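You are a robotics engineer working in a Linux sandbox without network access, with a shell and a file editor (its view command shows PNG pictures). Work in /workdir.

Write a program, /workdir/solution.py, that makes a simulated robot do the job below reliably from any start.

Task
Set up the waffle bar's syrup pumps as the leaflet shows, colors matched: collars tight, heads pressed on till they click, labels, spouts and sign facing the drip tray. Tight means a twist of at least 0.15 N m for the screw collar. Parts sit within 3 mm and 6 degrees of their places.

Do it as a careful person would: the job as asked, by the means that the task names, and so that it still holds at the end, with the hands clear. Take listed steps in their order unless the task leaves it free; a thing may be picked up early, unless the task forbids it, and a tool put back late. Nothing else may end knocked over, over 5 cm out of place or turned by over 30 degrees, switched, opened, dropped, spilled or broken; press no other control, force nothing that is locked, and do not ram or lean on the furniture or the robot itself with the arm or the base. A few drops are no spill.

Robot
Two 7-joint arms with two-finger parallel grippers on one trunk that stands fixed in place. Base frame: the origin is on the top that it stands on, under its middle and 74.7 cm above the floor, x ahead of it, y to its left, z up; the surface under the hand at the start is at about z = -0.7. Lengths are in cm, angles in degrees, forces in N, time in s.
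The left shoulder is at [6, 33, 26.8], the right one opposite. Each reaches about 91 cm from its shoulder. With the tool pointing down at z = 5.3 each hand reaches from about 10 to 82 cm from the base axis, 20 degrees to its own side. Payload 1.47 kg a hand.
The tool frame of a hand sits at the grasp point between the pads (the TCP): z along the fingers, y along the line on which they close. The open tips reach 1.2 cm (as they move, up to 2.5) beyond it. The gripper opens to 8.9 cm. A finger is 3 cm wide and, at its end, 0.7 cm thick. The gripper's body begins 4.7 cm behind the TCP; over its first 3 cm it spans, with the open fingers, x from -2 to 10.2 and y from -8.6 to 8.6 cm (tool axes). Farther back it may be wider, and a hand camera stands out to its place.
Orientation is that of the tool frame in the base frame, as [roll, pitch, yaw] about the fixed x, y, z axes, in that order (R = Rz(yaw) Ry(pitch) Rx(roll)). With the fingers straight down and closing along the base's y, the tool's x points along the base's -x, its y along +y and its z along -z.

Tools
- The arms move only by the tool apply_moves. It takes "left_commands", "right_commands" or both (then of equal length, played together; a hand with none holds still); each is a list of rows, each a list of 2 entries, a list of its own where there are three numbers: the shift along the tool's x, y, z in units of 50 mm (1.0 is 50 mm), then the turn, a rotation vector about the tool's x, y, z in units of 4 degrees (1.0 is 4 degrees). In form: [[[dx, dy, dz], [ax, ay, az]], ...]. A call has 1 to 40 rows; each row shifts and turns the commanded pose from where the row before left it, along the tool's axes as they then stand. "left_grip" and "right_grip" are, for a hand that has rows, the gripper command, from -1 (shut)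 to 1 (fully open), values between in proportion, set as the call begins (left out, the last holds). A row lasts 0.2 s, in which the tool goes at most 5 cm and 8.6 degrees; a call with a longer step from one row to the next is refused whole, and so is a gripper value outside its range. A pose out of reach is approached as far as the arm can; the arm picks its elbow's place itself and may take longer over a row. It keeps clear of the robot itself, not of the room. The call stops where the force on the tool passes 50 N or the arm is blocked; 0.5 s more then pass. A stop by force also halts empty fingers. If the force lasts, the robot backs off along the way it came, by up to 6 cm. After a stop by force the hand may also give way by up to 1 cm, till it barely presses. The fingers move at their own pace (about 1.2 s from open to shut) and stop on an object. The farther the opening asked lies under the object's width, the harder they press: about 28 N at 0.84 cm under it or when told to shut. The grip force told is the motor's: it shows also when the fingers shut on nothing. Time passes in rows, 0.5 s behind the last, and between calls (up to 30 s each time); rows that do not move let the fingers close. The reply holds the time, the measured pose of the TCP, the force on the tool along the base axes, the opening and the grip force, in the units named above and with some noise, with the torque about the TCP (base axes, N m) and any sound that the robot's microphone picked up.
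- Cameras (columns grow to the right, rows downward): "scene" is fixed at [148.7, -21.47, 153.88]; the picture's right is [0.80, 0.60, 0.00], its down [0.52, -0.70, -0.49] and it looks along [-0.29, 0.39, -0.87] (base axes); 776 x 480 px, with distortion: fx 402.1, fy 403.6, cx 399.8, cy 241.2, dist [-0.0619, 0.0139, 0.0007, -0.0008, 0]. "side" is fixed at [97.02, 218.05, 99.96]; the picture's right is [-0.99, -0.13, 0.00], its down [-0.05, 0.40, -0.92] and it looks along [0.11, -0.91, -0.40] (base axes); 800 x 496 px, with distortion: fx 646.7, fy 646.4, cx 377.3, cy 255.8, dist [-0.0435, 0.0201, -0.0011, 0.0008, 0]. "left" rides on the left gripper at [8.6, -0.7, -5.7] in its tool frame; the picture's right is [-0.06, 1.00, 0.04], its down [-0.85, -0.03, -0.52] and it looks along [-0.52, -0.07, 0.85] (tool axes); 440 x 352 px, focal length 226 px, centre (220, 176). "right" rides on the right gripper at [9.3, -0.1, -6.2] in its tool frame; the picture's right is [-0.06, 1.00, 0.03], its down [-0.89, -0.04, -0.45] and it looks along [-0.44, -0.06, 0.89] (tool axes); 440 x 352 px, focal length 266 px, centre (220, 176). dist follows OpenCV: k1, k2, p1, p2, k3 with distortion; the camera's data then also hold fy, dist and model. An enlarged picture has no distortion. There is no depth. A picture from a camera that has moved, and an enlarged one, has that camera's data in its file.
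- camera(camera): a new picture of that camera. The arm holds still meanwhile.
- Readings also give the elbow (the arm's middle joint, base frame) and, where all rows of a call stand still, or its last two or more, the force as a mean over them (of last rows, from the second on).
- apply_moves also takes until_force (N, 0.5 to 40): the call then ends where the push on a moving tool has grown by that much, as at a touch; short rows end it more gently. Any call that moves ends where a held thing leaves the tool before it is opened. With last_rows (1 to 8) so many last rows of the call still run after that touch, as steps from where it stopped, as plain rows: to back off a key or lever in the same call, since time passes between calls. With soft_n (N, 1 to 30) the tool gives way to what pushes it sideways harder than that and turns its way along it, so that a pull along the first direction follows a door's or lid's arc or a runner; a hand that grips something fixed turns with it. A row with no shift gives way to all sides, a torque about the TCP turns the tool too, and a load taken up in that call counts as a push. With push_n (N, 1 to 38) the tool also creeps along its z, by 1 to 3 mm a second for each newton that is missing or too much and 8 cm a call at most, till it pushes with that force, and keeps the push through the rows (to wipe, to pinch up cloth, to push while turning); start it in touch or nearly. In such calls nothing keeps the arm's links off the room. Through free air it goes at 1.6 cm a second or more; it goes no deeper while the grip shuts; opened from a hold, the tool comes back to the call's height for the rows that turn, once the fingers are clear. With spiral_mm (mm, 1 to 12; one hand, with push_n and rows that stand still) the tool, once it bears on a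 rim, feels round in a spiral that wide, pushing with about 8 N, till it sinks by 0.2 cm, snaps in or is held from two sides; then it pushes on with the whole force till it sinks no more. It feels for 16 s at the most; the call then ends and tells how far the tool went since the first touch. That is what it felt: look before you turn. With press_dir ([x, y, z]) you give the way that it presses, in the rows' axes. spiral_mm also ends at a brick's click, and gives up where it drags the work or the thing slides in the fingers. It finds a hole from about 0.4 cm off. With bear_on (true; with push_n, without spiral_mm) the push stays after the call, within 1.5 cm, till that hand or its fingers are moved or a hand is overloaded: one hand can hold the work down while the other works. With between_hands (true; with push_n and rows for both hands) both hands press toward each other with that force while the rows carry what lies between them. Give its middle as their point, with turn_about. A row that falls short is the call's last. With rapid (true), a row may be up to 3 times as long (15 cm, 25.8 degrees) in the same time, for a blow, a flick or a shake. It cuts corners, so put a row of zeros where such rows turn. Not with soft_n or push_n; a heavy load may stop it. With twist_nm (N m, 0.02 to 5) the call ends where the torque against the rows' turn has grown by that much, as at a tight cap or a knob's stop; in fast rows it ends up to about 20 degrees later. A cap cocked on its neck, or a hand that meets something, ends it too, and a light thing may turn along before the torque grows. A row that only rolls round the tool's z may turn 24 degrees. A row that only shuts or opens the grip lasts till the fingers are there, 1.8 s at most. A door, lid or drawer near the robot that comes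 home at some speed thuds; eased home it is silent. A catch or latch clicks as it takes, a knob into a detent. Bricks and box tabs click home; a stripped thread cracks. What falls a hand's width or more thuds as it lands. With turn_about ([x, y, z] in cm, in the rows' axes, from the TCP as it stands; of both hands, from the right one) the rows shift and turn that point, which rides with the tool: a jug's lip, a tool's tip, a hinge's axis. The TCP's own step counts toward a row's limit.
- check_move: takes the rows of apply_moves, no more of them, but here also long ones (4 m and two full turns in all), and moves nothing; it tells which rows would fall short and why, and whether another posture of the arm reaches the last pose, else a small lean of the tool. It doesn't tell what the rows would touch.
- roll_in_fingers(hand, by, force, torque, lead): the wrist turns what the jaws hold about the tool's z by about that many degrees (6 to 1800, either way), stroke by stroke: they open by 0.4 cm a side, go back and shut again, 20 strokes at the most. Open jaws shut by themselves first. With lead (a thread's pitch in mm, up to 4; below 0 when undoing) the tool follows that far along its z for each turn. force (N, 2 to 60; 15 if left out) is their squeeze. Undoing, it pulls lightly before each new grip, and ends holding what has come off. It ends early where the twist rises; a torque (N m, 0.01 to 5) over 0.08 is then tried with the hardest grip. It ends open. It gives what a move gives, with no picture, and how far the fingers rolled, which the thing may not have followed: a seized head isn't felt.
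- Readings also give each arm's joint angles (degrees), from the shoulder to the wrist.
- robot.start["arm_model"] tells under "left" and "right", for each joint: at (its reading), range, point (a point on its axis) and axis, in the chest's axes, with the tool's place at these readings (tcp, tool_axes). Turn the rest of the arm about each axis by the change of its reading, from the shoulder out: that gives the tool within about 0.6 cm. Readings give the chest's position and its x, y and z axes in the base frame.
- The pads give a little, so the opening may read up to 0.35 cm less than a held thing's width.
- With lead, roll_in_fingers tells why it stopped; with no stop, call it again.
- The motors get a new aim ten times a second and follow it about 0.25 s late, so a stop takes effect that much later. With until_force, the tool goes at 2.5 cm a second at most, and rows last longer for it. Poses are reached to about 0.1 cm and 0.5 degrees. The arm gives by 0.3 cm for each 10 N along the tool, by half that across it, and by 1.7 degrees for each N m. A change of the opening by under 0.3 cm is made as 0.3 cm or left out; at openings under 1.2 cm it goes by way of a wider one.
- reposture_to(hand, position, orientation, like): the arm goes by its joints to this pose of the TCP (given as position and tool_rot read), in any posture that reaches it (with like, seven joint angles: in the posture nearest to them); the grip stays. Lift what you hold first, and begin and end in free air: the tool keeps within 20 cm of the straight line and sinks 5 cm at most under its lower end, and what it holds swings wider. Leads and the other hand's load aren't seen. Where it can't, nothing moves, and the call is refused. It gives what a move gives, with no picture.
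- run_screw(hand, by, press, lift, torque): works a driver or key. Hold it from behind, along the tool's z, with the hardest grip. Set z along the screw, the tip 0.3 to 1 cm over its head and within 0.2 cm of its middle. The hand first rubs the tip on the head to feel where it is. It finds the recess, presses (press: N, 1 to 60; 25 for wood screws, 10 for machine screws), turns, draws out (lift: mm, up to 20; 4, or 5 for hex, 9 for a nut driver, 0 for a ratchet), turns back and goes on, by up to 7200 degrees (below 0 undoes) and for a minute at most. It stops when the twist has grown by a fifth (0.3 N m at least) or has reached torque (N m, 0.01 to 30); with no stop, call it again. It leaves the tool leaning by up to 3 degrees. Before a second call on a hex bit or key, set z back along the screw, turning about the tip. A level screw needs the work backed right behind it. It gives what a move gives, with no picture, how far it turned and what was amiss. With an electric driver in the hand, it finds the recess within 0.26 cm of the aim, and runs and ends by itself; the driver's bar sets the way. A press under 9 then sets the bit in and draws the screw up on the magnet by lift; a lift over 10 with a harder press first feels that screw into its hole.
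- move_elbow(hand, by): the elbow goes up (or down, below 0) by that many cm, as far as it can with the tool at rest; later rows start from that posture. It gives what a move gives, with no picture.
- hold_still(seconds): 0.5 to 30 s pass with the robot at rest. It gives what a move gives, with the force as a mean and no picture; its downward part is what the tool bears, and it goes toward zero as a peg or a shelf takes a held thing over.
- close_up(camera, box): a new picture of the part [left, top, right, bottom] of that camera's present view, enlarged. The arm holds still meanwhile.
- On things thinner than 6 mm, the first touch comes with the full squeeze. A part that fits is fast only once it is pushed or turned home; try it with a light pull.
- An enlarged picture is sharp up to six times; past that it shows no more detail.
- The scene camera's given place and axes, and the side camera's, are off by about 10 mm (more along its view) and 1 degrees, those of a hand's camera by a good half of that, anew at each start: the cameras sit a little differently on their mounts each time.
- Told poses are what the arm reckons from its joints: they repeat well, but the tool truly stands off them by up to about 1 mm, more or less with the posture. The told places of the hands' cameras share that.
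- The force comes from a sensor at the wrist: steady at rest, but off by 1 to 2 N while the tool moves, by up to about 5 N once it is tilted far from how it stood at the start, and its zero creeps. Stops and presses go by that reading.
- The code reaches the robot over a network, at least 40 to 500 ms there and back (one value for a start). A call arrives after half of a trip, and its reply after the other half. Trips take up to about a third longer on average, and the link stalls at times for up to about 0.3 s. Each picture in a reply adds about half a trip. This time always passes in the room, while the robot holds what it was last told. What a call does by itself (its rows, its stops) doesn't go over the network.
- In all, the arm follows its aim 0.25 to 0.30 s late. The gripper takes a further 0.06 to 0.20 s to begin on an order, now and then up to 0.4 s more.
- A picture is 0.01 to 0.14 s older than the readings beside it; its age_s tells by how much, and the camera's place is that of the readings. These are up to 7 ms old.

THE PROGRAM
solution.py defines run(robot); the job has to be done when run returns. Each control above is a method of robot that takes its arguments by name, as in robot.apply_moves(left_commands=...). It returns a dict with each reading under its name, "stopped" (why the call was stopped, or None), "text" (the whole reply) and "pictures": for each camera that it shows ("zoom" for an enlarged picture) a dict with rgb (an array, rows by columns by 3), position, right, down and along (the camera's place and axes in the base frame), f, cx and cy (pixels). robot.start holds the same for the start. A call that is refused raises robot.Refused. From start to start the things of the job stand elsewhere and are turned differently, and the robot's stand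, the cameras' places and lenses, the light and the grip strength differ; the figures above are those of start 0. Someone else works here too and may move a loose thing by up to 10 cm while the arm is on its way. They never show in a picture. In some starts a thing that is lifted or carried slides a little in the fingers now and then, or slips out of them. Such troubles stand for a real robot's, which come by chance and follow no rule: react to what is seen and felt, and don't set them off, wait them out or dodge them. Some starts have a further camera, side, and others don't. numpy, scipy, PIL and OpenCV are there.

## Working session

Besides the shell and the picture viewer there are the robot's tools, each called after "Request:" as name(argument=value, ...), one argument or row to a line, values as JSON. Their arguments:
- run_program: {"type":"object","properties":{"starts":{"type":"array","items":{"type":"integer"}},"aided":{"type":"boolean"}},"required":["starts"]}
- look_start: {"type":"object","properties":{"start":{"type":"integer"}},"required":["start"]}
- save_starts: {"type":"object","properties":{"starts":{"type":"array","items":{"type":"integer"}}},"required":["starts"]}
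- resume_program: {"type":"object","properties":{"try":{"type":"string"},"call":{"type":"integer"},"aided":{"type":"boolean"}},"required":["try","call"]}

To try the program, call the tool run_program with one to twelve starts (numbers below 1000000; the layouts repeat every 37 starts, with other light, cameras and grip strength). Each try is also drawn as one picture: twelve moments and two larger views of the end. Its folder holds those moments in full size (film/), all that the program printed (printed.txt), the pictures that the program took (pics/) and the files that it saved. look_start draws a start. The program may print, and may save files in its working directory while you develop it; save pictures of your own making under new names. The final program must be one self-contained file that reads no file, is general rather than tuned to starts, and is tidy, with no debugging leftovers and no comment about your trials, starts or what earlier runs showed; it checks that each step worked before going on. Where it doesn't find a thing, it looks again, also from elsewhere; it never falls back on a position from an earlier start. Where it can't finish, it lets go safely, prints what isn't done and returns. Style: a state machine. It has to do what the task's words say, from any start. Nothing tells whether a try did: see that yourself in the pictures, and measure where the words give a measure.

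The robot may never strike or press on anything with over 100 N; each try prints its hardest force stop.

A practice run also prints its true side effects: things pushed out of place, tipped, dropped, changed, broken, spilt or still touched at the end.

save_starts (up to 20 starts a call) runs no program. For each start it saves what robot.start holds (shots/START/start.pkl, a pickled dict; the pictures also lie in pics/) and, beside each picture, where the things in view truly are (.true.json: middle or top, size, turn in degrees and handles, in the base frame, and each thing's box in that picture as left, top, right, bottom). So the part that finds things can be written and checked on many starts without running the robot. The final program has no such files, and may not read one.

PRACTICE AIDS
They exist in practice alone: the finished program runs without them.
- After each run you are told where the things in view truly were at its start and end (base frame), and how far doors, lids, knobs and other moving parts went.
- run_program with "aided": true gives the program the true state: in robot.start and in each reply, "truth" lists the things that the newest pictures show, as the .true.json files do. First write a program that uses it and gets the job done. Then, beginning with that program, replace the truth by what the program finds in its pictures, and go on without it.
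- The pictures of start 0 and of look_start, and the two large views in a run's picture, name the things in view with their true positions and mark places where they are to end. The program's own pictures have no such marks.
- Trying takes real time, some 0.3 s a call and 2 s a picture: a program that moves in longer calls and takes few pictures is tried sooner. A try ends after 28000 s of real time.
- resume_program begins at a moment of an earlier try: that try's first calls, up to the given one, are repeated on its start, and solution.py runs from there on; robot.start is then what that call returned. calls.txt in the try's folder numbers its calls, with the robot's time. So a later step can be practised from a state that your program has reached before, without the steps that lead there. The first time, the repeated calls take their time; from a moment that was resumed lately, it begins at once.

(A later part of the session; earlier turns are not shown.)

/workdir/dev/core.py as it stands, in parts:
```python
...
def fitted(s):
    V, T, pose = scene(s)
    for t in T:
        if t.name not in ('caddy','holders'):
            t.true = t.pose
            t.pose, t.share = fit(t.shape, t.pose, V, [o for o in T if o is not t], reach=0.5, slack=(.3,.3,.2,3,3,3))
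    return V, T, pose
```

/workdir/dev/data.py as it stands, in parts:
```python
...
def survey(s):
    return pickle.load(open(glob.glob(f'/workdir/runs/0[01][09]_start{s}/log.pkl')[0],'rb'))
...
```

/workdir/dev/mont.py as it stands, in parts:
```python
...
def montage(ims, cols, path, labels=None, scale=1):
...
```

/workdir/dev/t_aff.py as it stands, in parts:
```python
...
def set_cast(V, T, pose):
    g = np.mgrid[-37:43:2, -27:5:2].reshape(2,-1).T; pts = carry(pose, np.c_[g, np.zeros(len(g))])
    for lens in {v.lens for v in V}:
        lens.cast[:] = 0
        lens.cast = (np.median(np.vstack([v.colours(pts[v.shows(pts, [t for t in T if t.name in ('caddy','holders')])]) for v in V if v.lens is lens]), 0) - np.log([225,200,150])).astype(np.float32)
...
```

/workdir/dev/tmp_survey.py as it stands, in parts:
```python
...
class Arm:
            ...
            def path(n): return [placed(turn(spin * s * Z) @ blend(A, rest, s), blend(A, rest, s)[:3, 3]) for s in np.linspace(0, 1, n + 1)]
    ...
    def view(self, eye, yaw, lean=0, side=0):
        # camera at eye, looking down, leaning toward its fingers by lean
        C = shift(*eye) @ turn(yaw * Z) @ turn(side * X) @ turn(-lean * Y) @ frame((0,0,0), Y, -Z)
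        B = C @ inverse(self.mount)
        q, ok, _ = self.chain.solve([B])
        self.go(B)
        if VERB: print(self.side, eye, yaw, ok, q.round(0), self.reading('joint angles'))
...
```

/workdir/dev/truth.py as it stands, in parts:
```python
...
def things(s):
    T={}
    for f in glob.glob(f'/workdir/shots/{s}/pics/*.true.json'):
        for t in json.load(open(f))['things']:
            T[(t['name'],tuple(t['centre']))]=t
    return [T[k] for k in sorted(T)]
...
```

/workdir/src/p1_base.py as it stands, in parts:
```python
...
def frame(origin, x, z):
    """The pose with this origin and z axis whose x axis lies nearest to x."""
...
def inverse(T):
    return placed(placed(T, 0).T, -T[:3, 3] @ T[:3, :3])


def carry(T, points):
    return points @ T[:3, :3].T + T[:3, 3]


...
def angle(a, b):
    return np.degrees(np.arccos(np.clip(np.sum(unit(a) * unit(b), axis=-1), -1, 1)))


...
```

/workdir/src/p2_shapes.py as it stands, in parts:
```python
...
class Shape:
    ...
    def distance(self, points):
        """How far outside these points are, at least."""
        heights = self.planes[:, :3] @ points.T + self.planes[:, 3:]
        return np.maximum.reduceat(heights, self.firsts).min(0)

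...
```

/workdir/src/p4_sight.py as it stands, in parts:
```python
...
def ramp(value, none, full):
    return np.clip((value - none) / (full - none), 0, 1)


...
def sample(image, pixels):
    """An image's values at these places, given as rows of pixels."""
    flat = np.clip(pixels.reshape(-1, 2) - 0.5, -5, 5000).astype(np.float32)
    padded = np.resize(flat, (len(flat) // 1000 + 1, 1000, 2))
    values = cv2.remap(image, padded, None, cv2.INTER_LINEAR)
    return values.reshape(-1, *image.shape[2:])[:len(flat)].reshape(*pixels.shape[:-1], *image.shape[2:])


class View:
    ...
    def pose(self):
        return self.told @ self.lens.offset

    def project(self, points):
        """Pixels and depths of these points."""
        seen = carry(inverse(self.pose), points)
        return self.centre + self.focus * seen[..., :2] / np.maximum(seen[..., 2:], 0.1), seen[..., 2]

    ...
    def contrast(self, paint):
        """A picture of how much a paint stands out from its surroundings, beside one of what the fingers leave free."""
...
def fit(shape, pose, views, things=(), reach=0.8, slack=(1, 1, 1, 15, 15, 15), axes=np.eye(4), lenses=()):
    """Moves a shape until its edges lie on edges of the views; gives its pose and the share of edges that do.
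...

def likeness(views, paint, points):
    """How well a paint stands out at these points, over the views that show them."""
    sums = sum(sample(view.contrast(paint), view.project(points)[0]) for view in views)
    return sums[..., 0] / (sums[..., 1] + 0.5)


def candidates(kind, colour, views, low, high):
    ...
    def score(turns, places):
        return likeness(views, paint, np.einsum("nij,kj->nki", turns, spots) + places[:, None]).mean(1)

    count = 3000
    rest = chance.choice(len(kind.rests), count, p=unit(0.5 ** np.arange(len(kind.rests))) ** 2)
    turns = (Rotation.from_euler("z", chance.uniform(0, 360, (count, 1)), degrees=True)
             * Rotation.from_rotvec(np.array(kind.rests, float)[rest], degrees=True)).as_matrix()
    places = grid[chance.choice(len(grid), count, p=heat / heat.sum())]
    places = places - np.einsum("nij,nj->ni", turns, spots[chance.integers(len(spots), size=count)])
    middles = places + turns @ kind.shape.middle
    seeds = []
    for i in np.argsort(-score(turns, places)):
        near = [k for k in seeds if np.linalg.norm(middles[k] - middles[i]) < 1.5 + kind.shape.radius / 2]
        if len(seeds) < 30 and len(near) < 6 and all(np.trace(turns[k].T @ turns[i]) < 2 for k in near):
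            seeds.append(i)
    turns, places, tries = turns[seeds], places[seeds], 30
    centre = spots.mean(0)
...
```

```bash
cd /workdir; cat dev/core.py dev/data.py dev/aid.py dev/t_aff.py dev/t_cal.py
```

```text
import glob, sys
sys.path.insert(0,'/workdir')
exec('\n'.join(open(f).read() for f in sorted(glob.glob('/workdir/src/p*.py'))))
from dev.data import *
from dev.mont import montage
np.set_printoptions(precision=2, suppress=True, linewidth=200)
def tool_of(read, side):
    T = shift(*read[side+'_position']); T[:3,:3] = Rotation.from_euler('xyz', read[side+'_tool_rot'], degrees=True).as_matrix(); return T
def views_of(log, lenses):
    return [View(e['pic'], lenses[e['side']], tool_of(e['read'], e['side']), e['read'][e['side']+'_gripper_width']) for e in log]
SH = dict(caddy=CADDY, tray=TRAY, grate=GRATE, sign=SIGN, crock=CROCK, barrel=BARREL, collar=COLLAR, head=HEAD, leaflet=LEAFLET)
MID = dict(caddy=(3.75,-3.85,1.9), tray=(0,0,.9), grate=(0,0,.7), sign=(0,0,5), crock=(0,0,4.5), barrel=(0,0,5.1), collar=(0,0,.8), head=(0,-2,1.25), leaflet=(0,0,13.25))
def true_things(ts):
    out = []
    for t in ts:
        k = t['name'].split()[-1]
        if k in SH:
            col = {'maple':'orange','blueberry':'blue','strawberry':'red','orange':'orange','blue':'blue','red':'red'}.get(t['name'].split()[0])
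            th = Thing(k, SH[k], shift(*t['centre']) @ turn(t['yaw']*Z) @ turn(t['tilt']*X) @ shift(*-np.array(MID[k])), col); th.t = t
            out.append(th)
    return out
def draw(view, things, others=(), scale=2, crop=None, colour=(0,255,0)):
    im = cv2.resize(view.rgb, None, fx=scale, fy=scale, interpolation=cv2.INTER_CUBIC)
    for t in things:
        w = view.outline(t.shape, t.pose, [o for o in others if o is not t])
        for p in view.project(carry(t.pose, t.shape.points[w]))[0] * scale - 0.5:
            cv2.circle(im, tuple((p * 16).astype(int)), 12, colour, -1, cv2.LINE_AA, 4)
    if crop is not None:
        c = (view.project(crop[0])[0] * scale).astype(int); h = crop[1]
        im = np.pad(im, ((h,h),(h,h),(0,0))); c = np.clip(c, 0, np.array(im.shape[1::-1]) - 2*h)
        im = im[c[1]:c[1]+2*h, c[0]:c[0]+2*h]
    return im
def vec(T): return np.r_[T[:3,3], turn_between(np.eye(4), T)]
@functools.lru_cache(None)
def scene(s):
    pose, offs = pickle.load(open('/workdir/tmp/cal.pkl','rb'))[s]
    lenses = dict(left=Lens(), right=Lens())
    for k in lenses: lenses[k].offset = offs[k]
    V = views_of(survey(s)['log'], lenses)
    T = true_things(alltruth(s))
    for t in T:
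        if t.name == 'caddy': t.pose = pose
    T.append(Thing('holders', HOLDERS, pose))
    return V, T, pose
def match(shape, pose, views, things=(), sig=1.0):
    hits = []
    for v in views:
        w = v.outline(shape, pose, things)
        if len(w) > 5:
            ways, pl, st, sc = v.edges(carry(pose, shape.points[w]), shape.tangents[w] @ pose[:3,:3].T, 0.1)
            hits.append((st * np.exp(-0.5 * (pl / sc[:,None] / sig) ** 2)).max(1))
    return np.concatenate(hits) if hits else np.zeros(0)
def tune(build, params, cases, refit=None, rounds=2, steps=(-.12,-.08,-.04,0,.04,.08,.12)):
    params = dict(params)
    for r in range(rounds):
        sh = build(**params)
        if refit:
            for c in cases: c[0] = fit(sh, c[0], c[1], c[2], reach=0.4, **refit)[0]
        for k in params:
            sc = []
            for d in steps:
                sh = build(**{**params, k: params[k] + d})
                sc.append(np.concatenate([match(sh, *c) for c in cases]).mean())
            sc = np.array(sc); w = np.maximum(sc - (sc.max() * .6 + sc.min() * .4), 0)
            params[k] = round(params[k] + float(w @ steps / w.sum()), 3)
            if r == rounds - 1: print('  ', k, params[k], (sc * 100).round(1))
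    return params
@functools.lru_cache(None)
def fitted(s):
    V, T, pose = scene(s)
    for t in T:
        if t.name not in ('caddy','holders'):
            t.true = t.pose
            t.pose, t.share = fit(t.shape, t.pose, V, [o for o in T if o is not t], reach=0.5, slack=(.3,.3,.2,3,3,3))
    return V, T, pose
import pickle, glob, functools, sys
sys.path.insert(0,'/workdir')
from dev.truth import things
STARTS=[1,2,3,4,5,6,7,8,9,10,11,12,19]
@functools.lru_cache(None)
def survey(s):
    return pickle.load(open(glob.glob(f'/workdir/runs/0[01][09]_start{s}/log.pkl')[0],'rb'))
def alltruth(s):
    T=things(s); names={t['name'] for t in T}
    for e in survey(s)['log']:
        for t in e.get('truth') or []:
            if t['name'] not in names: names.add(t['name']); T.append(t)
    return T

import pickle, os
LOG = []
STILL = [[0,0,0],[0,0,0]]
class Arm:
    def __init__(self, robot, side, shared):
        self.robot, self.side, self.shared = robot, side, shared
        st = pickle.load(open(f'/workdir/shots/{START}/start.pkl','rb'))
        self.chain = Chain(st['arm_model'][side], st['chest position'], st['chest axes'])
        p = st['pictures'][side]
        T = shift(*st[side+'_position']); T[:3,:3] = Rotation.from_euler('xyz', st[side+'_tool_rot'], degrees=True).as_matrix()
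        self.mount = inverse(T) @ frame(p['position'], p['right'], p['along'])
    def reading(self, k): return self.shared['r'].get(f'{self.side}_{k}')
    @property
    def pose(self):
        T = shift(*self.reading('position')); T[:3,:3] = Rotation.from_euler('xyz', self.reading('tool_rot'), degrees=True).as_matrix(); return T
    def rows(self, poses):
        return [[list((inverse(A) @ B)[:3, 3] / 5), list(turn_between(A, B) / 4)] for A, B in zip(poses, poses[1:])]
    def send(self, rows, **kw):
        self.shared['r'] = r = self.robot.apply_moves(**{f'{self.side}_commands': rows}, **kw)
        return r
    def tell(self, tag=''):
        r = self.shared['r']
        extra = {k: v for k, v in r.items() if k not in ('pictures','text','truth','t','chest position','chest axes','arm_model') and not k.startswith(('left_','right_')) and 'joints allow' not in k and v is not None}
        print(f'[{tag}]', self.side, self.reading('position'), self.reading('tool_rot'), 'F', self.reading('mean force') or self.reading('force'), 'M', self.reading('moment'), 'w', self.reading('gripper_width'), self.reading('gripper_force'), extra)
    def line(self, B, step=2.0, still=2, **kw):
        A = self.pose; d, a = gap(A, B)
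        n = int(max(d / step, a / 8)) + 1
        return self.send(self.rows([blend(A, B, s) for s in np.linspace(0, 1, n + 1)]) + [STILL] * still, **kw)
    def by(self, dx=0, dy=0, dz=0, **kw): return self.line(shift(dx, dy, dz) @ self.pose, **kw)
    def go(self, B):
        A = self.pose
        d = Rotation.from_matrix(B[:3,:3] @ A[:3,:3].T).as_quat()
        yaw = (np.degrees(2 * np.arctan2(d[2], d[3])) + 180) % 360 - 180
        for spin in (yaw, yaw - 360 * np.sign(yaw)):
            rest = placed(turn(-spin * Z) @ B, B[:3, 3])
            n = int(max(gap(A, rest)[0] / 4, (abs(spin) + gap(A, rest)[1]) / 8, 1)) + 1
            def path(n): return [placed(turn(spin * s * Z) @ blend(A, rest, s), blend(A, rest, s)[:3, 3]) for s in np.linspace(0, 1, n + 1)]
            c = self.robot.check_move(**{f'{self.side}_commands': self.rows(path(min(n, 20)))})
            if 'every row is in reach' in c:
                rows = self.rows(path(n)) + [STILL] * 2
                for i in range(0, len(rows), 40): self.send(rows[i:i + 40])
                break
            print('  no', round(spin), c['text'][:150])
        else:
            q, ok, _ = self.chain.solve([B])
            print('  reposture', ok)
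            try:
                self.shared['r'] = self.robot.reposture_to(hand=self.side, position=list(B[:3, 3]), orientation=list(Rotation.from_matrix(B[:3, :3]).as_euler('xyz', degrees=True)), like=list(np.clip(q[0], -170, 170)))
            except self.robot.Refused as e: print('refused', e)
        if gap(self.pose, B)[0] > 0.3: print('  short', gap(self.pose, B))
    def over(self, B, h=22, above=3):
        if self.pose[2,3] < h - 1: self.line(placed(self.pose, [*self.pose[:2,3], h]), step=3)
        self.go(placed(B, [*B[:2,3], h]))
        self.line(shift(0,0,above) @ B, step=3)
    def look(self, at, eye, spin=0):
        d = unit(np.array(at, float) - eye)
        C = frame(eye, np.cross(d, Z), d) @ turn(spin * Z)
        self.go(C @ inverse(self.mount))
    def shot(self, tag, zoom=1, at=None):
        c = np.array([220, 176.])
        if at is not None:
            q = carry(inverse(self.pose @ self.mount), np.array(at, float)); f = pickle.load(open(f'/workdir/shots/{START}/start.pkl','rb'))['pictures'][self.side]['f']
            c = c + f * q[:2] / q[2]
        h = np.array([220, 176]) / zoom; c = np.clip(c, h, np.array([440,352]) - h)
        r = self.robot.close_up(camera=self.side, box=[float(v) for v in (*(c - h), *(c + h))])
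        LOG.append(dict(tag=tag, side=self.side, pic=r['pictures']['zoom'], read={k: v for k, v in self.shared['r'].items() if k not in ('pictures', 'text', 'truth')}, truth=r.get('truth')))
        pickle.dump(LOG, open('log.pkl', 'wb'))
        return r.get('truth')
    def grip(self, w):
        return self.send([STILL], **{f'{self.side}_grip': float(np.clip(w / 4.45 - 1, -1, 1))})
def truth(robot, name=None):
    t = robot.camera(camera='scene')['truth']
    return [x for x in t if name is None or name in x['name']]
def tpose(t): return shift(*t['centre']) @ turn(t['yaw'] * Z) @ turn(t['tilt'] * X)
def tip(w): return 2.53 - 5.2 + np.sqrt(5.2 ** 2 - (w / 2 - 1) ** 2)
def arms(robot):
    sh = {'r': robot.start}
    return Arm(robot, 'left', sh), Arm(robot, 'right', sh)
def T0(name):
    import sys; sys.path.insert(0, '/workdir')
    from dev.truth import things
    return [t for t in things(START) if name in t['name']]
def fixed(robot, cam, at, tag, zoom=6):
    p = pickle.load(open(f'/workdir/shots/{START}/start.pkl','rb'))['pictures'][cam]
    q = carry(inverse(frame(p['position'], p['right'], p['along'])), np.array(at, float)[:3])
    c = np.array([p['cx'], p['cy']]) + p['f'] * q[:2] / q[2]
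    h = np.array([50, 40]) * 6 / zoom
    r = robot.close_up(camera=cam, box=[float(v) for v in (*(c - h), *(c + h))])
    pic = dict(r['pictures']['zoom']); pic['rgb'] = cv2.resize(pic['rgb'], (440, 352), interpolation=cv2.INTER_AREA)
    LOG.append(dict(tag=tag, side=cam, pic=pic)); pickle.dump(LOG, open('log.pkl', 'wb'))
def brief(ts): return [(t['name'], t['centre'], t['yaw'], t['tilt']) for t in ts]
def eye_pose(at, az, el, dist, side=0):
    return shift(*at) @ turn(az * Z) @ turn(side * X) @ turn((el - 90) * Y) @ frame((0, 0, dist), Y, -Z)
from dev.core import *
def set_cast(V, T, pose):
    g = np.mgrid[-37:43:2, -27:5:2].reshape(2,-1).T; pts = carry(pose, np.c_[g, np.zeros(len(g))])
    for lens in {v.lens for v in V}:
        lens.cast[:] = 0
        lens.cast = (np.median(np.vstack([v.colours(pts[v.shows(pts, [t for t in T if t.name in ('caddy','holders')])]) for v in V if v.lens is lens]), 0) - np.log([225,200,150])).astype(np.float32)
if __name__ == '__main__':
    ims = []; labs = []
    for s, i in [(1,11),(4,11),(6,11),(12,11),(1,0),(10,0)]:
        V, T, pose = scene(s); set_cast(V, T, pose)
        v = V[i]; C = lambda p: np.clip(v.contrast(p)[...,0] * 255, 0, 255).astype(np.uint8)
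        ims += [v.rgb, np.dstack([C('red'), C('orange'), C('blue')]), np.dstack([C('white'), C('black'), C('steel')]), np.dstack([C('brown'), C('paper'), C('oak')])]
        labs += [s, 'red orange blue', 'white black steel', 'brown paper oak']
    montage(ims, 4, 'tmp/m.png', labs, 0.8)
from dev.core import *
import time
out = {}
for s in STARTS:
    lenses = dict(left=Lens(), right=Lens())
    V = views_of(survey(s)['log'], lenses)
    T = true_things(alltruth(s)); c = [t for t in T if t.name=='caddy'][0]
    t0 = time.time()
    pose = c.pose @ shift(0.5,0.5,0.5)
    for reach in (3, 1.0, 0.5):
        pose, sc = fit(CADDY, pose, V, reach=reach, slack=(3,3,2,.01,.01,5), lenses=list(lenses.values()))
    d = inverse(c.pose @ shift(*MID['caddy'])) @ pose @ shift(*MID['caddy'])
    print(s, round(sc,2), vec(d), vec(lenses['left'].offset), vec(lenses['right'].offset), round(time.time()-t0,1))
    out[s] = (pose, {k: l.offset for k, l in lenses.items()})
    if s == 1:
        c.pose = pose
        montage([draw(V[i], [c, Thing('',BOARD,pose), Thing('',HOLDERS,pose)] + [t for t in T if t.name=='leaflet'], [c]) for i in (2,6,13,17)], 2, 'tmp/m.png')
pickle.dump(out, open('tmp/cal.pkl','wb'))
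```

```bash
cd /workdir; cat dev/mont.py dev/show.py dev/truth.py dev/tmp_survey.py | head -150; python - <<'E'
import sys; sys.path.insert(0,'.')
from dev.core import *
L = survey(1)['log']
montage([e['pic']['rgb'] for e in L], 6, 'tmp/m.png', list(range(len(L))), 0.7)
E
```

```text
import cv2, numpy as np
def montage(ims, cols, path, labels=None, scale=1):
    h=max(i.shape[0] for i in ims); w=max(i.shape[1] for i in ims)
    out=[]
    for k,i in enumerate(ims):
        o=np.zeros((h,w,3),np.uint8); o[:i.shape[0],:i.shape[1]]=i if i.ndim==3 else i[...,None]
        if scale!=1: o=cv2.resize(o,None,fx=scale,fy=scale,interpolation=cv2.INTER_AREA if scale<1 else cv2.INTER_CUBIC)
        cv2.putText(o,str(k if labels is None else labels[k]),(4,14),cv2.FONT_HERSHEY_SIMPLEX,0.5,(255,0,255),1,cv2.LINE_AA)
        out.append(o)
    while len(out)%cols: out.append(out[0]*0)
    cv2.imwrite(path,np.vstack([np.hstack(out[i:i+cols]) for i in range(0,len(out),cols)])[...,::-1])
import sys, pickle, glob
sys.path.insert(0,'/workdir')
from dev.mont import montage
d = sys.argv[1] if len(sys.argv)>1 and sys.argv[1]!='-' else sorted(glob.glob('/workdir/runs/*'))[-1]
L = pickle.load(open(d+'/log.pkl','rb'))
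if isinstance(L, dict): L = L['log']
idx = list(range(len(L)))
if len(sys.argv)>2: idx = eval('idx['+sys.argv[2]+']')
montage([L[i]['pic']['rgb'] for i in idx], min(4,len(idx)), '/workdir/tmp/m.png', [f"{i} {L[i]['tag']}" for i in idx])
print(d, len(L))
import json,glob,pickle,numpy as np
def things(s):
    T={}
    for f in glob.glob(f'/workdir/shots/{s}/pics/*.true.json'):
        for t in json.load(open(f))['things']:
            T[(t['name'],tuple(t['centre']))]=t
    return [T[k] for k in sorted(T)]
def start(s): return pickle.load(open(f'/workdir/shots/{s}/start.pkl','rb'))

import pickle
LOG = []
class Arm:
    def __init__(self, robot, side, shared):
        self.robot, self.side, self.shared = robot, side, shared
        st = robot.start
        self.chain = Chain(st['arm_model'][side], st['chest position'], st['chest axes'])
        p = st['pictures'][side]
        self.mount = inverse(self.pose) @ frame(p['position'], p['right'], p['along'])
    def reading(self, k): return self.shared['r'][f'{self.side}_{k}']
    @property
    def pose(self):
        T = shift(*self.reading('position')); T[:3,:3] = Rotation.from_euler('xyz', self.reading('tool_rot'), degrees=True).as_matrix(); return T
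    def rows(self, poses):
        out = []
        for A, B in zip(poses, poses[1:]):
            out.append([list((inverse(A) @ B)[:3, 3] / 5), list(turn_between(A, B) / 4)])
        return out
    def go(self, B):
        A = self.pose
        d = Rotation.from_matrix(B[:3,:3] @ A[:3,:3].T).as_quat()
        yaw = (np.degrees(2 * np.arctan2(d[2], d[3])) + 180) % 360 - 180
        for spin in (yaw, yaw - 360 * np.sign(yaw)):
            rest = placed(turn(-spin * Z) @ B, B[:3, 3])
            n = int(max(gap(A, rest)[0] / 4, (abs(spin) + gap(A, rest)[1]) / 8, 1)) + 1
            def path(n): return [placed(turn(spin * s * Z) @ blend(A, rest, s), blend(A, rest, s)[:3, 3]) for s in np.linspace(0, 1, n + 1)]
            c = self.robot.check_move(**{f'{self.side}_commands': self.rows(path(min(n, 20)))})
            if 'every row is in reach' in c:
                rows = self.rows(path(n)) + [[[0,0,0],[0,0,0]]] * 2
                for i in range(0, len(rows), 40):
                    self.shared['r'] = self.robot.apply_moves(**{f'{self.side}_commands': rows[i:i + 40]})
                break
            print('  no', round(spin), c['text'][:150])
        else:
            q, ok, _ = self.chain.solve([B])
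            print('  reposture', ok)
            try:
                self.shared['r'] = self.robot.reposture_to(hand=self.side, position=list(B[:3, 3]), orientation=list(Rotation.from_matrix(B[:3, :3]).as_euler('xyz', degrees=True)), like=list(np.clip(q[0], -170, 170)))
            except self.robot.Refused as e: print('refused', e)
        if gap(self.pose, B)[0] > 0.3: print('  short', gap(self.pose, B))
    def view(self, eye, yaw, lean=0, side=0):
        # camera at eye, looking down, leaning toward its fingers by lean
        C = shift(*eye) @ turn(yaw * Z) @ turn(side * X) @ turn(-lean * Y) @ frame((0,0,0), Y, -Z)
        B = C @ inverse(self.mount)
        q, ok, _ = self.chain.solve([B])
        self.go(B)
        if VERB: print(self.side, eye, yaw, ok, q.round(0), self.reading('joint angles'))
    def shot(self, tag, box=(0, 0, 440, 352)):
        r = self.robot.close_up(camera=self.side, box=list(box))
        LOG.append(dict(tag=tag, side=self.side, pic=r['pictures']['zoom'], read={k: v for k, v in self.shared['r'].items() if k not in ('pictures', 'text', 'truth')}, truth=r.get('truth')))
    def grip(self, w):
        self.shared['r'] = self.robot.apply_moves(**{f'{self.side}_commands': [[[0,0,0],[0,0,0]]], f'{self.side}_grip': float(np.clip(w / 4.45 - 1, -1, 1))})
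VERB = False
def run(robot):
    sh = {'r': robot.start}
    L, R = Arm(robot, 'left', sh), Arm(robot, 'right', sh)
    for a in (L, R): a.go(placed(a.pose, [40, a.pose[1, 3], 32]))
    L.go(placed(DOWN, [38, 50, 32]))
    for a, s in ((R, -1), (L, 1)):
        for eye, yaw, lean, side in [((38, s*36, 42), 0, 10, 0), ((38, s*10, 42), 0, 10, 0), ((40, s*-2, 30), 0, 20, 0)]:
            a.view(eye, yaw, lean, side); a.shot('s')
        a.view((42, s*20, 36), 0, 35); a.view((40, s*10, 28), -s*0, 30)
        a.view((48, s*22, 32), -s*90, 30); a.shot('s')
        for w in (8.9, 5):
            a.grip(w); a.shot('f')
        a.grip(8.9)
        for eye, yaw, lean, side in [((68, s*8, 34), 180, 25, 0), ((60, s*12, 42), 180, 5, 0), ((60, s*40, 42), 180, 5, 0)]:
            a.view(eye, yaw, lean, side); a.shot('s')
        for eye in [(40, s*26, 34), (60, s*26, 34), (60, s*46, 34), (40, s*46, 34)] if s > 0 else [(38, s*28, 36), (56, s*36, 36)]:
            a.view(eye, 180); a.shot('z', (110, 88, 330, 264))
        a.go(placed(a.pose, [38, s*52, 32]))
    pickle.dump(dict(log=LOG, start={k: v for k, v in robot.start.items()}), open('log.pkl', 'wb'))
    import os
    print(os.getcwd(), os.path.exists('/workdir/NOTES.md'), os.listdir('.'))
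```

View /workdir/tmp/m.png

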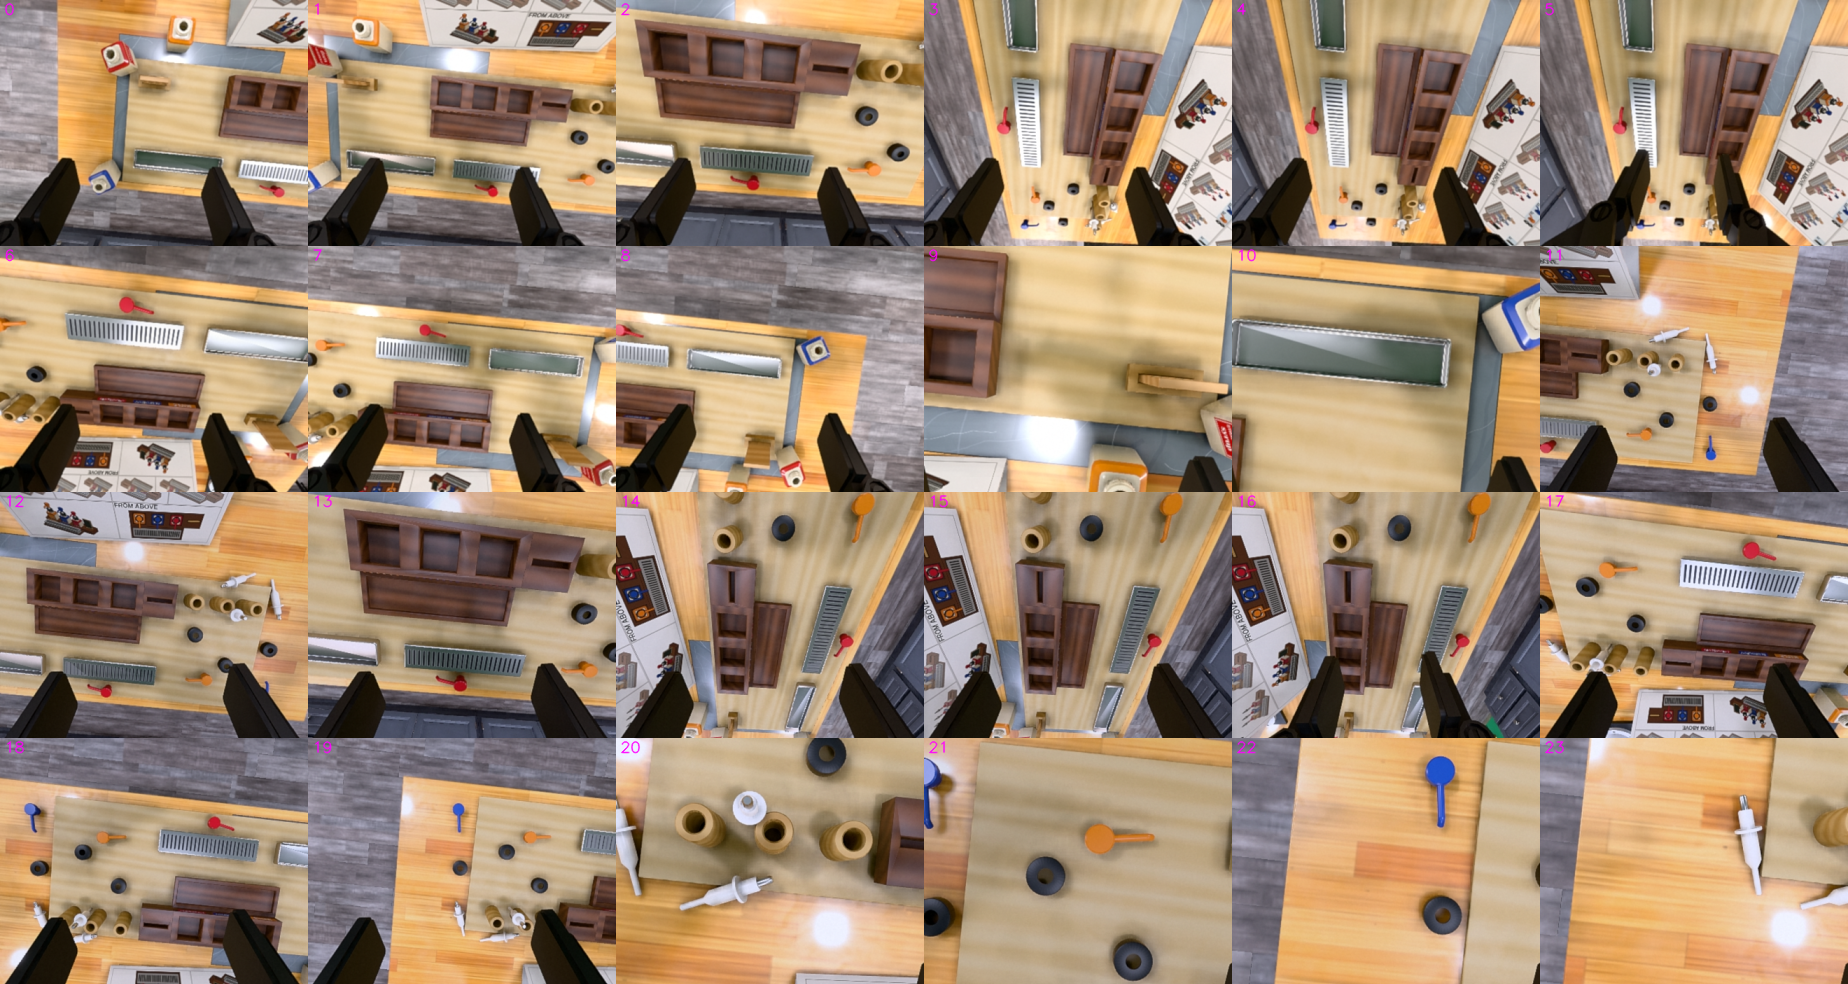

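View /workdir/start0/pics/000_scene.png

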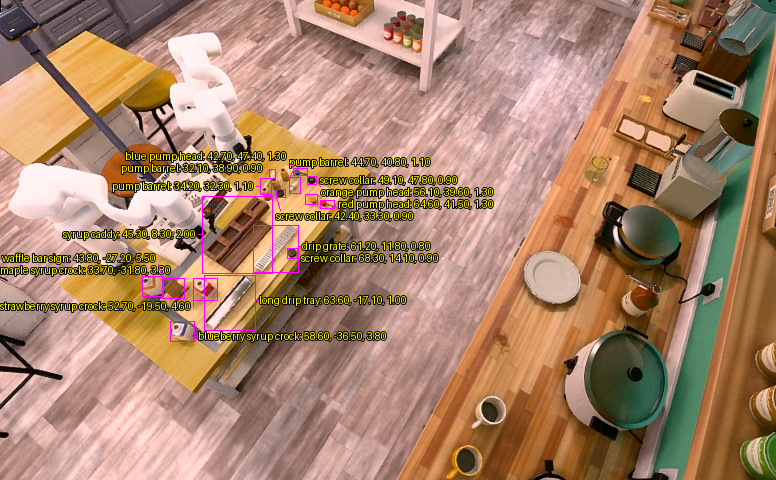

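```bash
cd /workdir; python - <<'E'
s = open('src/p4_sight.py').read()
s = s[:s.index('def likeness')]
open('src/p4_sight.py','w').write(s.rstrip() + '\n')
E
cat > src/p5_find.py <<'E'


# ------------------------------------------------------------------ finding things

class Kind:
    """A sort of thing: its shape, the paint that tells it, between which heights it wears that, and how it may lie."""

    def __init__(self, shape, paint, heights, rests=((0, 0, 0),), wobble=4):
        self.shape, self.paint, self.wobble = shape, paint, wobble
        spots = shape.skin[(shape.skin[:, 2] > heights[0]) & (shape.skin[:, 2] < heights[1])]
        self.spots = np.random.default_rng(0).permutation(spots)[:70]
        self.rests = Rotation.from_rotvec(np.array(rests, float), degrees=True)


KINDS = {"caddy": Kind(CADDY, "brown", (1, 4), wobble=0),
         "leaflet": Kind(LEAFLET, "paper", (1, 20), wobble=0),
         "tray": Kind(TRAY, "steel", (1, 2), wobble=1),
         "grate": Kind(GRATE, "steel", (1, 2), wobble=1),
         "sign": Kind(SIGN, "oak", (0, 11), [(0, 0, 0), (90, 0, 0)]),
         "crock": Kind(CROCK, None, (6.55, 7.4), [(0, 0, 0), (0, 0, 0), (90, 0, 0)]),
         "barrel": Kind(BARREL, "white", (0, 8.8), [(80, 0, 0), (80, 0, 0), (0, 0, 0)], 10),
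         "collar": Kind(COLLAR, "black", (0, 2), [(0, 0, 0), (0, 0, 0), (90, 0, 0)], 8),
         "head": Kind(HEAD, None, (0.8, 3), [(0, 0, 0), (15, 0, 0), (0, 180, 0), (0, 90, 0)], 8)}


def likeness(views, paint, points):
    """How well a paint stands out at these points, over the views that show them."""
    sums = sum(sample(view.contrast(paint), view.project(points)[0]) for view in views)
    return sums[..., 0] / (sums[..., 1] + 0.5)


def outside(things, points, margin=0.0):
    """Which points lie outside all of the things."""
    clear = np.ones(len(points), bool)
    for thing in things:
        close = clear & (np.linalg.norm(points - thing.middle, axis=1) < thing.shape.radius + margin)
        if close.any():
            clear[close] = thing.shape.distance(carry(inverse(thing.pose), points[close])) > margin
    return clear


def candidates(kind, paint, views, things, low, high):
    """Poses within a box, whose floor is the table, at which a kind of thing covers patches of a paint."""
    chance = np.random.default_rng(len(views))
    grain = max(0.6, kind.shape.radius / 10)
    grid = np.stack(np.meshgrid(*map(np.arange, low, high, (grain, grain, 1.5 * grain))), -1).reshape(-1, 3)
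    heat = np.maximum(likeness(views, paint, grid), 0) ** 4
    warm = np.argsort(-heat)[:8000]
    grid, heat = grid[warm], heat[warm] * outside(things, grid[warm], 0.5) + 1e-12
    hull = kind.shape.corners[ConvexHull(kind.shape.corners).vertices]

    def score(turns, places):
        over = (turns[:, 2] @ hull.T).min(1) + places[:, 2] - low[2]
        spots = np.einsum("nij,kj->nki", turns, kind.spots) + places[:, None]
        return likeness(views, paint, spots).mean(1) * ramp(over, -2.5, -0.5) * ramp(over, 8, 1.5)

    count = 3000
    turns = (Rotation.from_euler("z", chance.uniform(0, 360, (count, 1)), degrees=True)
             * kind.rests[chance.integers(len(kind.rests), size=count)]).as_matrix()
    places = grid[chance.choice(len(grid), count, p=heat / heat.sum())]
    places = places - np.einsum("nij,nj->ni", turns, chance.choice(kind.spots, count))
    middles = places + turns @ kind.shape.middle
    seeds = []
    for i in np.argsort(-score(turns, places))[:1000]:
        near = [k for k in seeds if np.linalg.norm(middles[k] - middles[i]) < 1.5 + kind.shape.radius / 2]
        if len(seeds) < 36 and len(near) < 6 and all(np.trace(turns[k].T @ turns[i]) < 2 for k in near):
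            seeds.append(i)
    turns, places, tries = turns[seeds], places[seeds], 30
    centre = kind.spots.mean(0)
    for size in np.geomspace(1, 0.15, 7):
        steps = chance.normal(0, size, (len(seeds), tries, 6)) * (np.arange(tries) > 0)[:, None]
        twist = steps[..., 3:].reshape(-1, 3) * [kind.wobble, kind.wobble, 18]
        tried = Rotation.from_rotvec(twist, degrees=True).as_matrix() @ np.repeat(turns, tries, 0)
        moved = np.repeat(places + turns @ centre, tries, 0) + 1.2 * grain * steps[..., :3].reshape(-1, 3) - tried @ centre
        scores = score(tried, moved).reshape(-1, tries)
        best = scores.argmax(1) + tries * np.arange(len(seeds))
        turns, places, scores = tried[best], moved[best], scores.max(1)
    return [frame(places[i], turns[i, :, 0], turns[i, :, 2]) for i in np.argsort(-scores) if scores[i] > 0.4 * scores.max()]
E
cat > dev/t_find.py <<'E'
from dev.core import *
from dev.t_aff import set_cast
import time
WIDE = [0,1,2,3,6,7,8,11,12,13,14,17,18,19]
def err(t, pose):
    d = np.linalg.norm(t.middle - carry(pose, t.shape.middle))
    a = angle(t.pose[:3,2], pose[:3,2])
    return d, a
def main(kinds, starts=STARTS):
  for s in starts:
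    V, T, cp = fitted(s); set_cast(V, T, cp); V = [V[i] for i in WIDE]
    z = cp[2,3] - 0.8
    for k in kinds:
        kind = KINDS[k]
        if k == 'caddy':
            for v in V: v.lens.cast[:] = 0
        for col in (['red','orange','blue'] if kind.paint is None else [None]):
            t0 = time.time()
            order = ['caddy','holders','leaflet','grate','tray','sign','crock','head','collar','barrel']
            known = [t for t in T if order.index(t.name) < order.index(k)]
            C = candidates(kind, col or kind.paint, V, known, (15,-65,z), (85,70,z + (20 if k=='leaflet' else 10)))
            t1 = time.time()
            R = []
            for i, p in enumerate(C):
                w = max(kind.wobble*2, .01)
                p2, sh = fit(kind.shape, p, V, known, reach=max(0.8, kind.shape.radius/7), slack=(1,1,1,w,w,15))
                lk = likeness(V, col or kind.paint, carry(p2, kind.spots)).mean()
                R.append((sh * max(lk,0) ** .5, sh, lk, i, p2))
            R.sort(key=lambda r: -r[0])
            tt = [t for t in T if t.name == k and t.colour == col]
            out = []; seen = []
            for sc, sh, lk, i, p in R:
                m = carry(p, kind.shape.middle)
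                if any(np.linalg.norm(m - q) < 2.5 for q in seen): continue
                seen.append(m)
                d, a = min([err(t, p) for t in tt] or [(99,0)])
                out.append(f'{sh:.2f}/{lk:.2f}#{i} ' + (f'[{d:.1f},{a:.0f}]' if d < 3 else f'X{m.round(0)}'))
                if len(out) > len(tt): break
            print(s, k, col or '', len(tt), len(C), f'{t1-t0:.1f}+{time.time()-t1:.1f}s', ' | '.join(out))
if __name__ == '__main__':
    main(sys.argv[1].split(','), eval(sys.argv[2]) if len(sys.argv) > 2 else STARTS)
E
export OMP_NUM_THREADS=1; (python -m dev.t_find caddy,leaflet > tmp/a.txt 2>&1 &  python -m dev.t_find collar,barrel > tmp/b.txt 2>&1; wait); sort -k2,2 -s tmp/a.txt; sort -k2,2 -s tmp/b.txt
```

```text
1 barrel  3 36 0.9+2.5s 0.39/0.50#0 [0.0,0] | 0.39/0.41#9 [0.0,0] | 0.34/0.44#2 [0.0,0] | 0.20/0.36#7 X[ 27. -10.   0.]
2 barrel  3 36 0.9+1.6s 0.45/0.43#22 [0.0,1] | 0.40/0.47#1 [0.8,38] | 0.43/0.36#12 [0.1,1] | 0.24/0.30#13 X[21. 27.  6.]
3 barrel  3 35 0.8+2.4s 0.39/0.56#0 [0.0,0] | 0.52/0.30#25 X[22. 22.  2.] | 0.40/0.49#3 [0.0,0] | 0.38/0.28#29 [0.1,1]
4 barrel  3 36 0.8+2.4s 0.80/0.28#20 X[15. 24.  2.] | 0.38/0.50#7 [0.3,170] | 0.33/0.56#1 [0.0,0] | 0.29/0.56#4 [0.0,0]
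5 barrel  3 35 0.8+2.1s 0.45/0.42#5 [0.0,10] | 0.45/0.40#9 [0.0,0] | 0.36/0.52#0 [0.1,0] | 0.37/0.30#16 X[18. 21.  1.]
6 barrel  3 36 0.8+2.4s 0.47/0.47#15 [0.0,0] | 0.47/0.46#3 [0.0,1] | 0.42/0.53#0 [0.6,158] | 0.27/0.32#6 X[35. 19.  1.]
7 barrel  3 36 0.9+1.9s 0.50/0.42#13 [0.0,1] | 0.47/0.48#0 [0.2,2] | 0.44/0.37#9 [0.0,1] | 0.35/0.21#22 X[21. 19.  2.]
8 barrel  3 36 0.8+2.2s 0.77/0.21#31 X[17. -7.  1.] | 0.45/0.40#7 [0.0,0] | 0.45/0.36#12 [0.2,165] | 0.40/0.45#0 [0.0,0]
9 barrel  3 36 0.9+2.4s 0.39/0.47#1 [0.1,1] | 0.42/0.38#3 [0.0,1] | 0.38/0.42#2 [0.1,1] | 0.19/0.37#8 X[31. 17.  1.]
10 barrel  3 36 0.9+2.6s 0.49/0.39#5 [0.0,0] | 0.46/0.42#2 [0.1,1] | 0.40/0.50#0 [0.1,0] | 0.17/0.22#27 X[ 29. -56.  -0.]
11 barrel  3 36 0.9+2.3s 0.45/0.50#1 [0.0,1] | 0.43/0.52#0 [0.0,0] | 0.45/0.45#3 [0.4,133] | 0.47/0.22#35 X[19. 20.  2.]
12 barrel  3 35 0.8+2.6s 0.36/0.47#16 [0.1,1] | 0.41/0.34#7 [0.3,175] | 0.38/0.38#3 [0.8,39] | 0.26/0.37#6 X[29. 15.  0.]
19 barrel  3 36 0.9+2.2s 0.47/0.55#0 [0.0,1] | 0.45/0.30#21 X[17. 21.  2.] | 0.37/0.35#11 [0.1,1] | 0.20/0.34#12 X[26.  1.  1.]
1 collar  3 36 0.9+2.1s 0.69/0.37#2 [0.0,2] | 0.65/0.35#4 [0.0,1] | 0.54/0.47#0 X[27.  8.  0.] | 0.63/0.29#22 [0.0,1]
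2 collar  3 36 0.9+1.4s 0.65/0.45#12 X[ 14. -34.   1.] | 0.65/0.34#11 [0.1,1] | 0.63/0.29#35 X[ 14. -27.   2.] | 0.51/0.43#7 X[ 16. -34.   2.]
3 collar  3 36 0.9+1.8s 0.66/0.51#1 X[25.  7.  2.] | 0.65/0.47#6 X[25. 13.  2.] | 0.70/0.33#12 [0.1,1] | 0.62/0.42#9 X[24. 10.  2.]
4 collar  3 36 0.9+1.5s 0.74/0.41#11 X[14. 31.  0.] | 0.58/0.51#3 X[29. 15.  1.] | 0.56/0.53#2 X[28.  9.  1.] | 0.59/0.47#9 X[28. 12.  1.]
5 collar  3 36 0.8+1.9s 0.73/0.30#8 [0.0,1] | 0.86/0.18#17 [0.0,1] | 0.72/0.25#10 X[30. 10.  1.] | 0.69/0.24#26 X[63. -8.  0.]
6 collar  3 36 0.8+2.0s 0.84/0.34#9 [0.0,1] | 0.84/0.33#12 [0.0,1] | 0.68/0.40#1 X[34. 15.  1.] | 0.66/0.42#2 X[34.  8.  1.]
7 collar  3 36 0.9+1.6s 0.86/0.26#30 [0.0,1] | 0.69/0.38#1 X[27.  6.  1.] | 0.74/0.31#19 [0.1,1] | 0.71/0.31#9 [0.1,4]
8 collar  3 36 0.8+1.7s 0.73/0.35#15 [0.0,0] | 0.72/0.34#20 [0.0,0] | 0.52/0.46#11 X[ 14. -28.   0.] | 0.54/0.42#16 X[33. 23.  1.]
9 collar  3 36 0.8+1.7s 0.74/0.47#0 X[15. 27.  2.] | 0.66/0.49#3 X[13. 28.  1.] | 0.68/0.40#6 X[29.  6.  1.] | 0.65/0.37#10 X[15. 35.  2.]
10 collar  3 36 8.2+243.6s 0.77/0.33#15 [0.0,1] | 0.65/0.40#3 X[26. 16.  1.] | 0.62/0.42#1 X[27. 11.  1.] | 0.60/0.34#16 X[30. -6.  2.]
11 collar  3 36 1.0+1.7s 0.88/0.33#17 [0.0,0] | 0.89/0.29#16 [0.1,2] | 0.77/0.32#7 [0.0,1] | 0.61/0.36#2 X[26.  3.  1.]
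12 collar  3 36 0.9+2.3s 0.68/0.38#1 X[29. 12.  1.] | 0.70/0.33#4 [0.0,1] | 0.63/0.36#11 X[ 31. -10.   1.] | 0.56/0.40#0 X[30.  6.  0.]
19 collar  3 36 0.9+1.6s 0.66/0.35#10 X[23.  9.  1.] | 0.99/0.15#21 X[15. 33.  1.] | 0.70/0.30#3 [0.0,1] | 0.73/0.24#22 [0.0,2]
```

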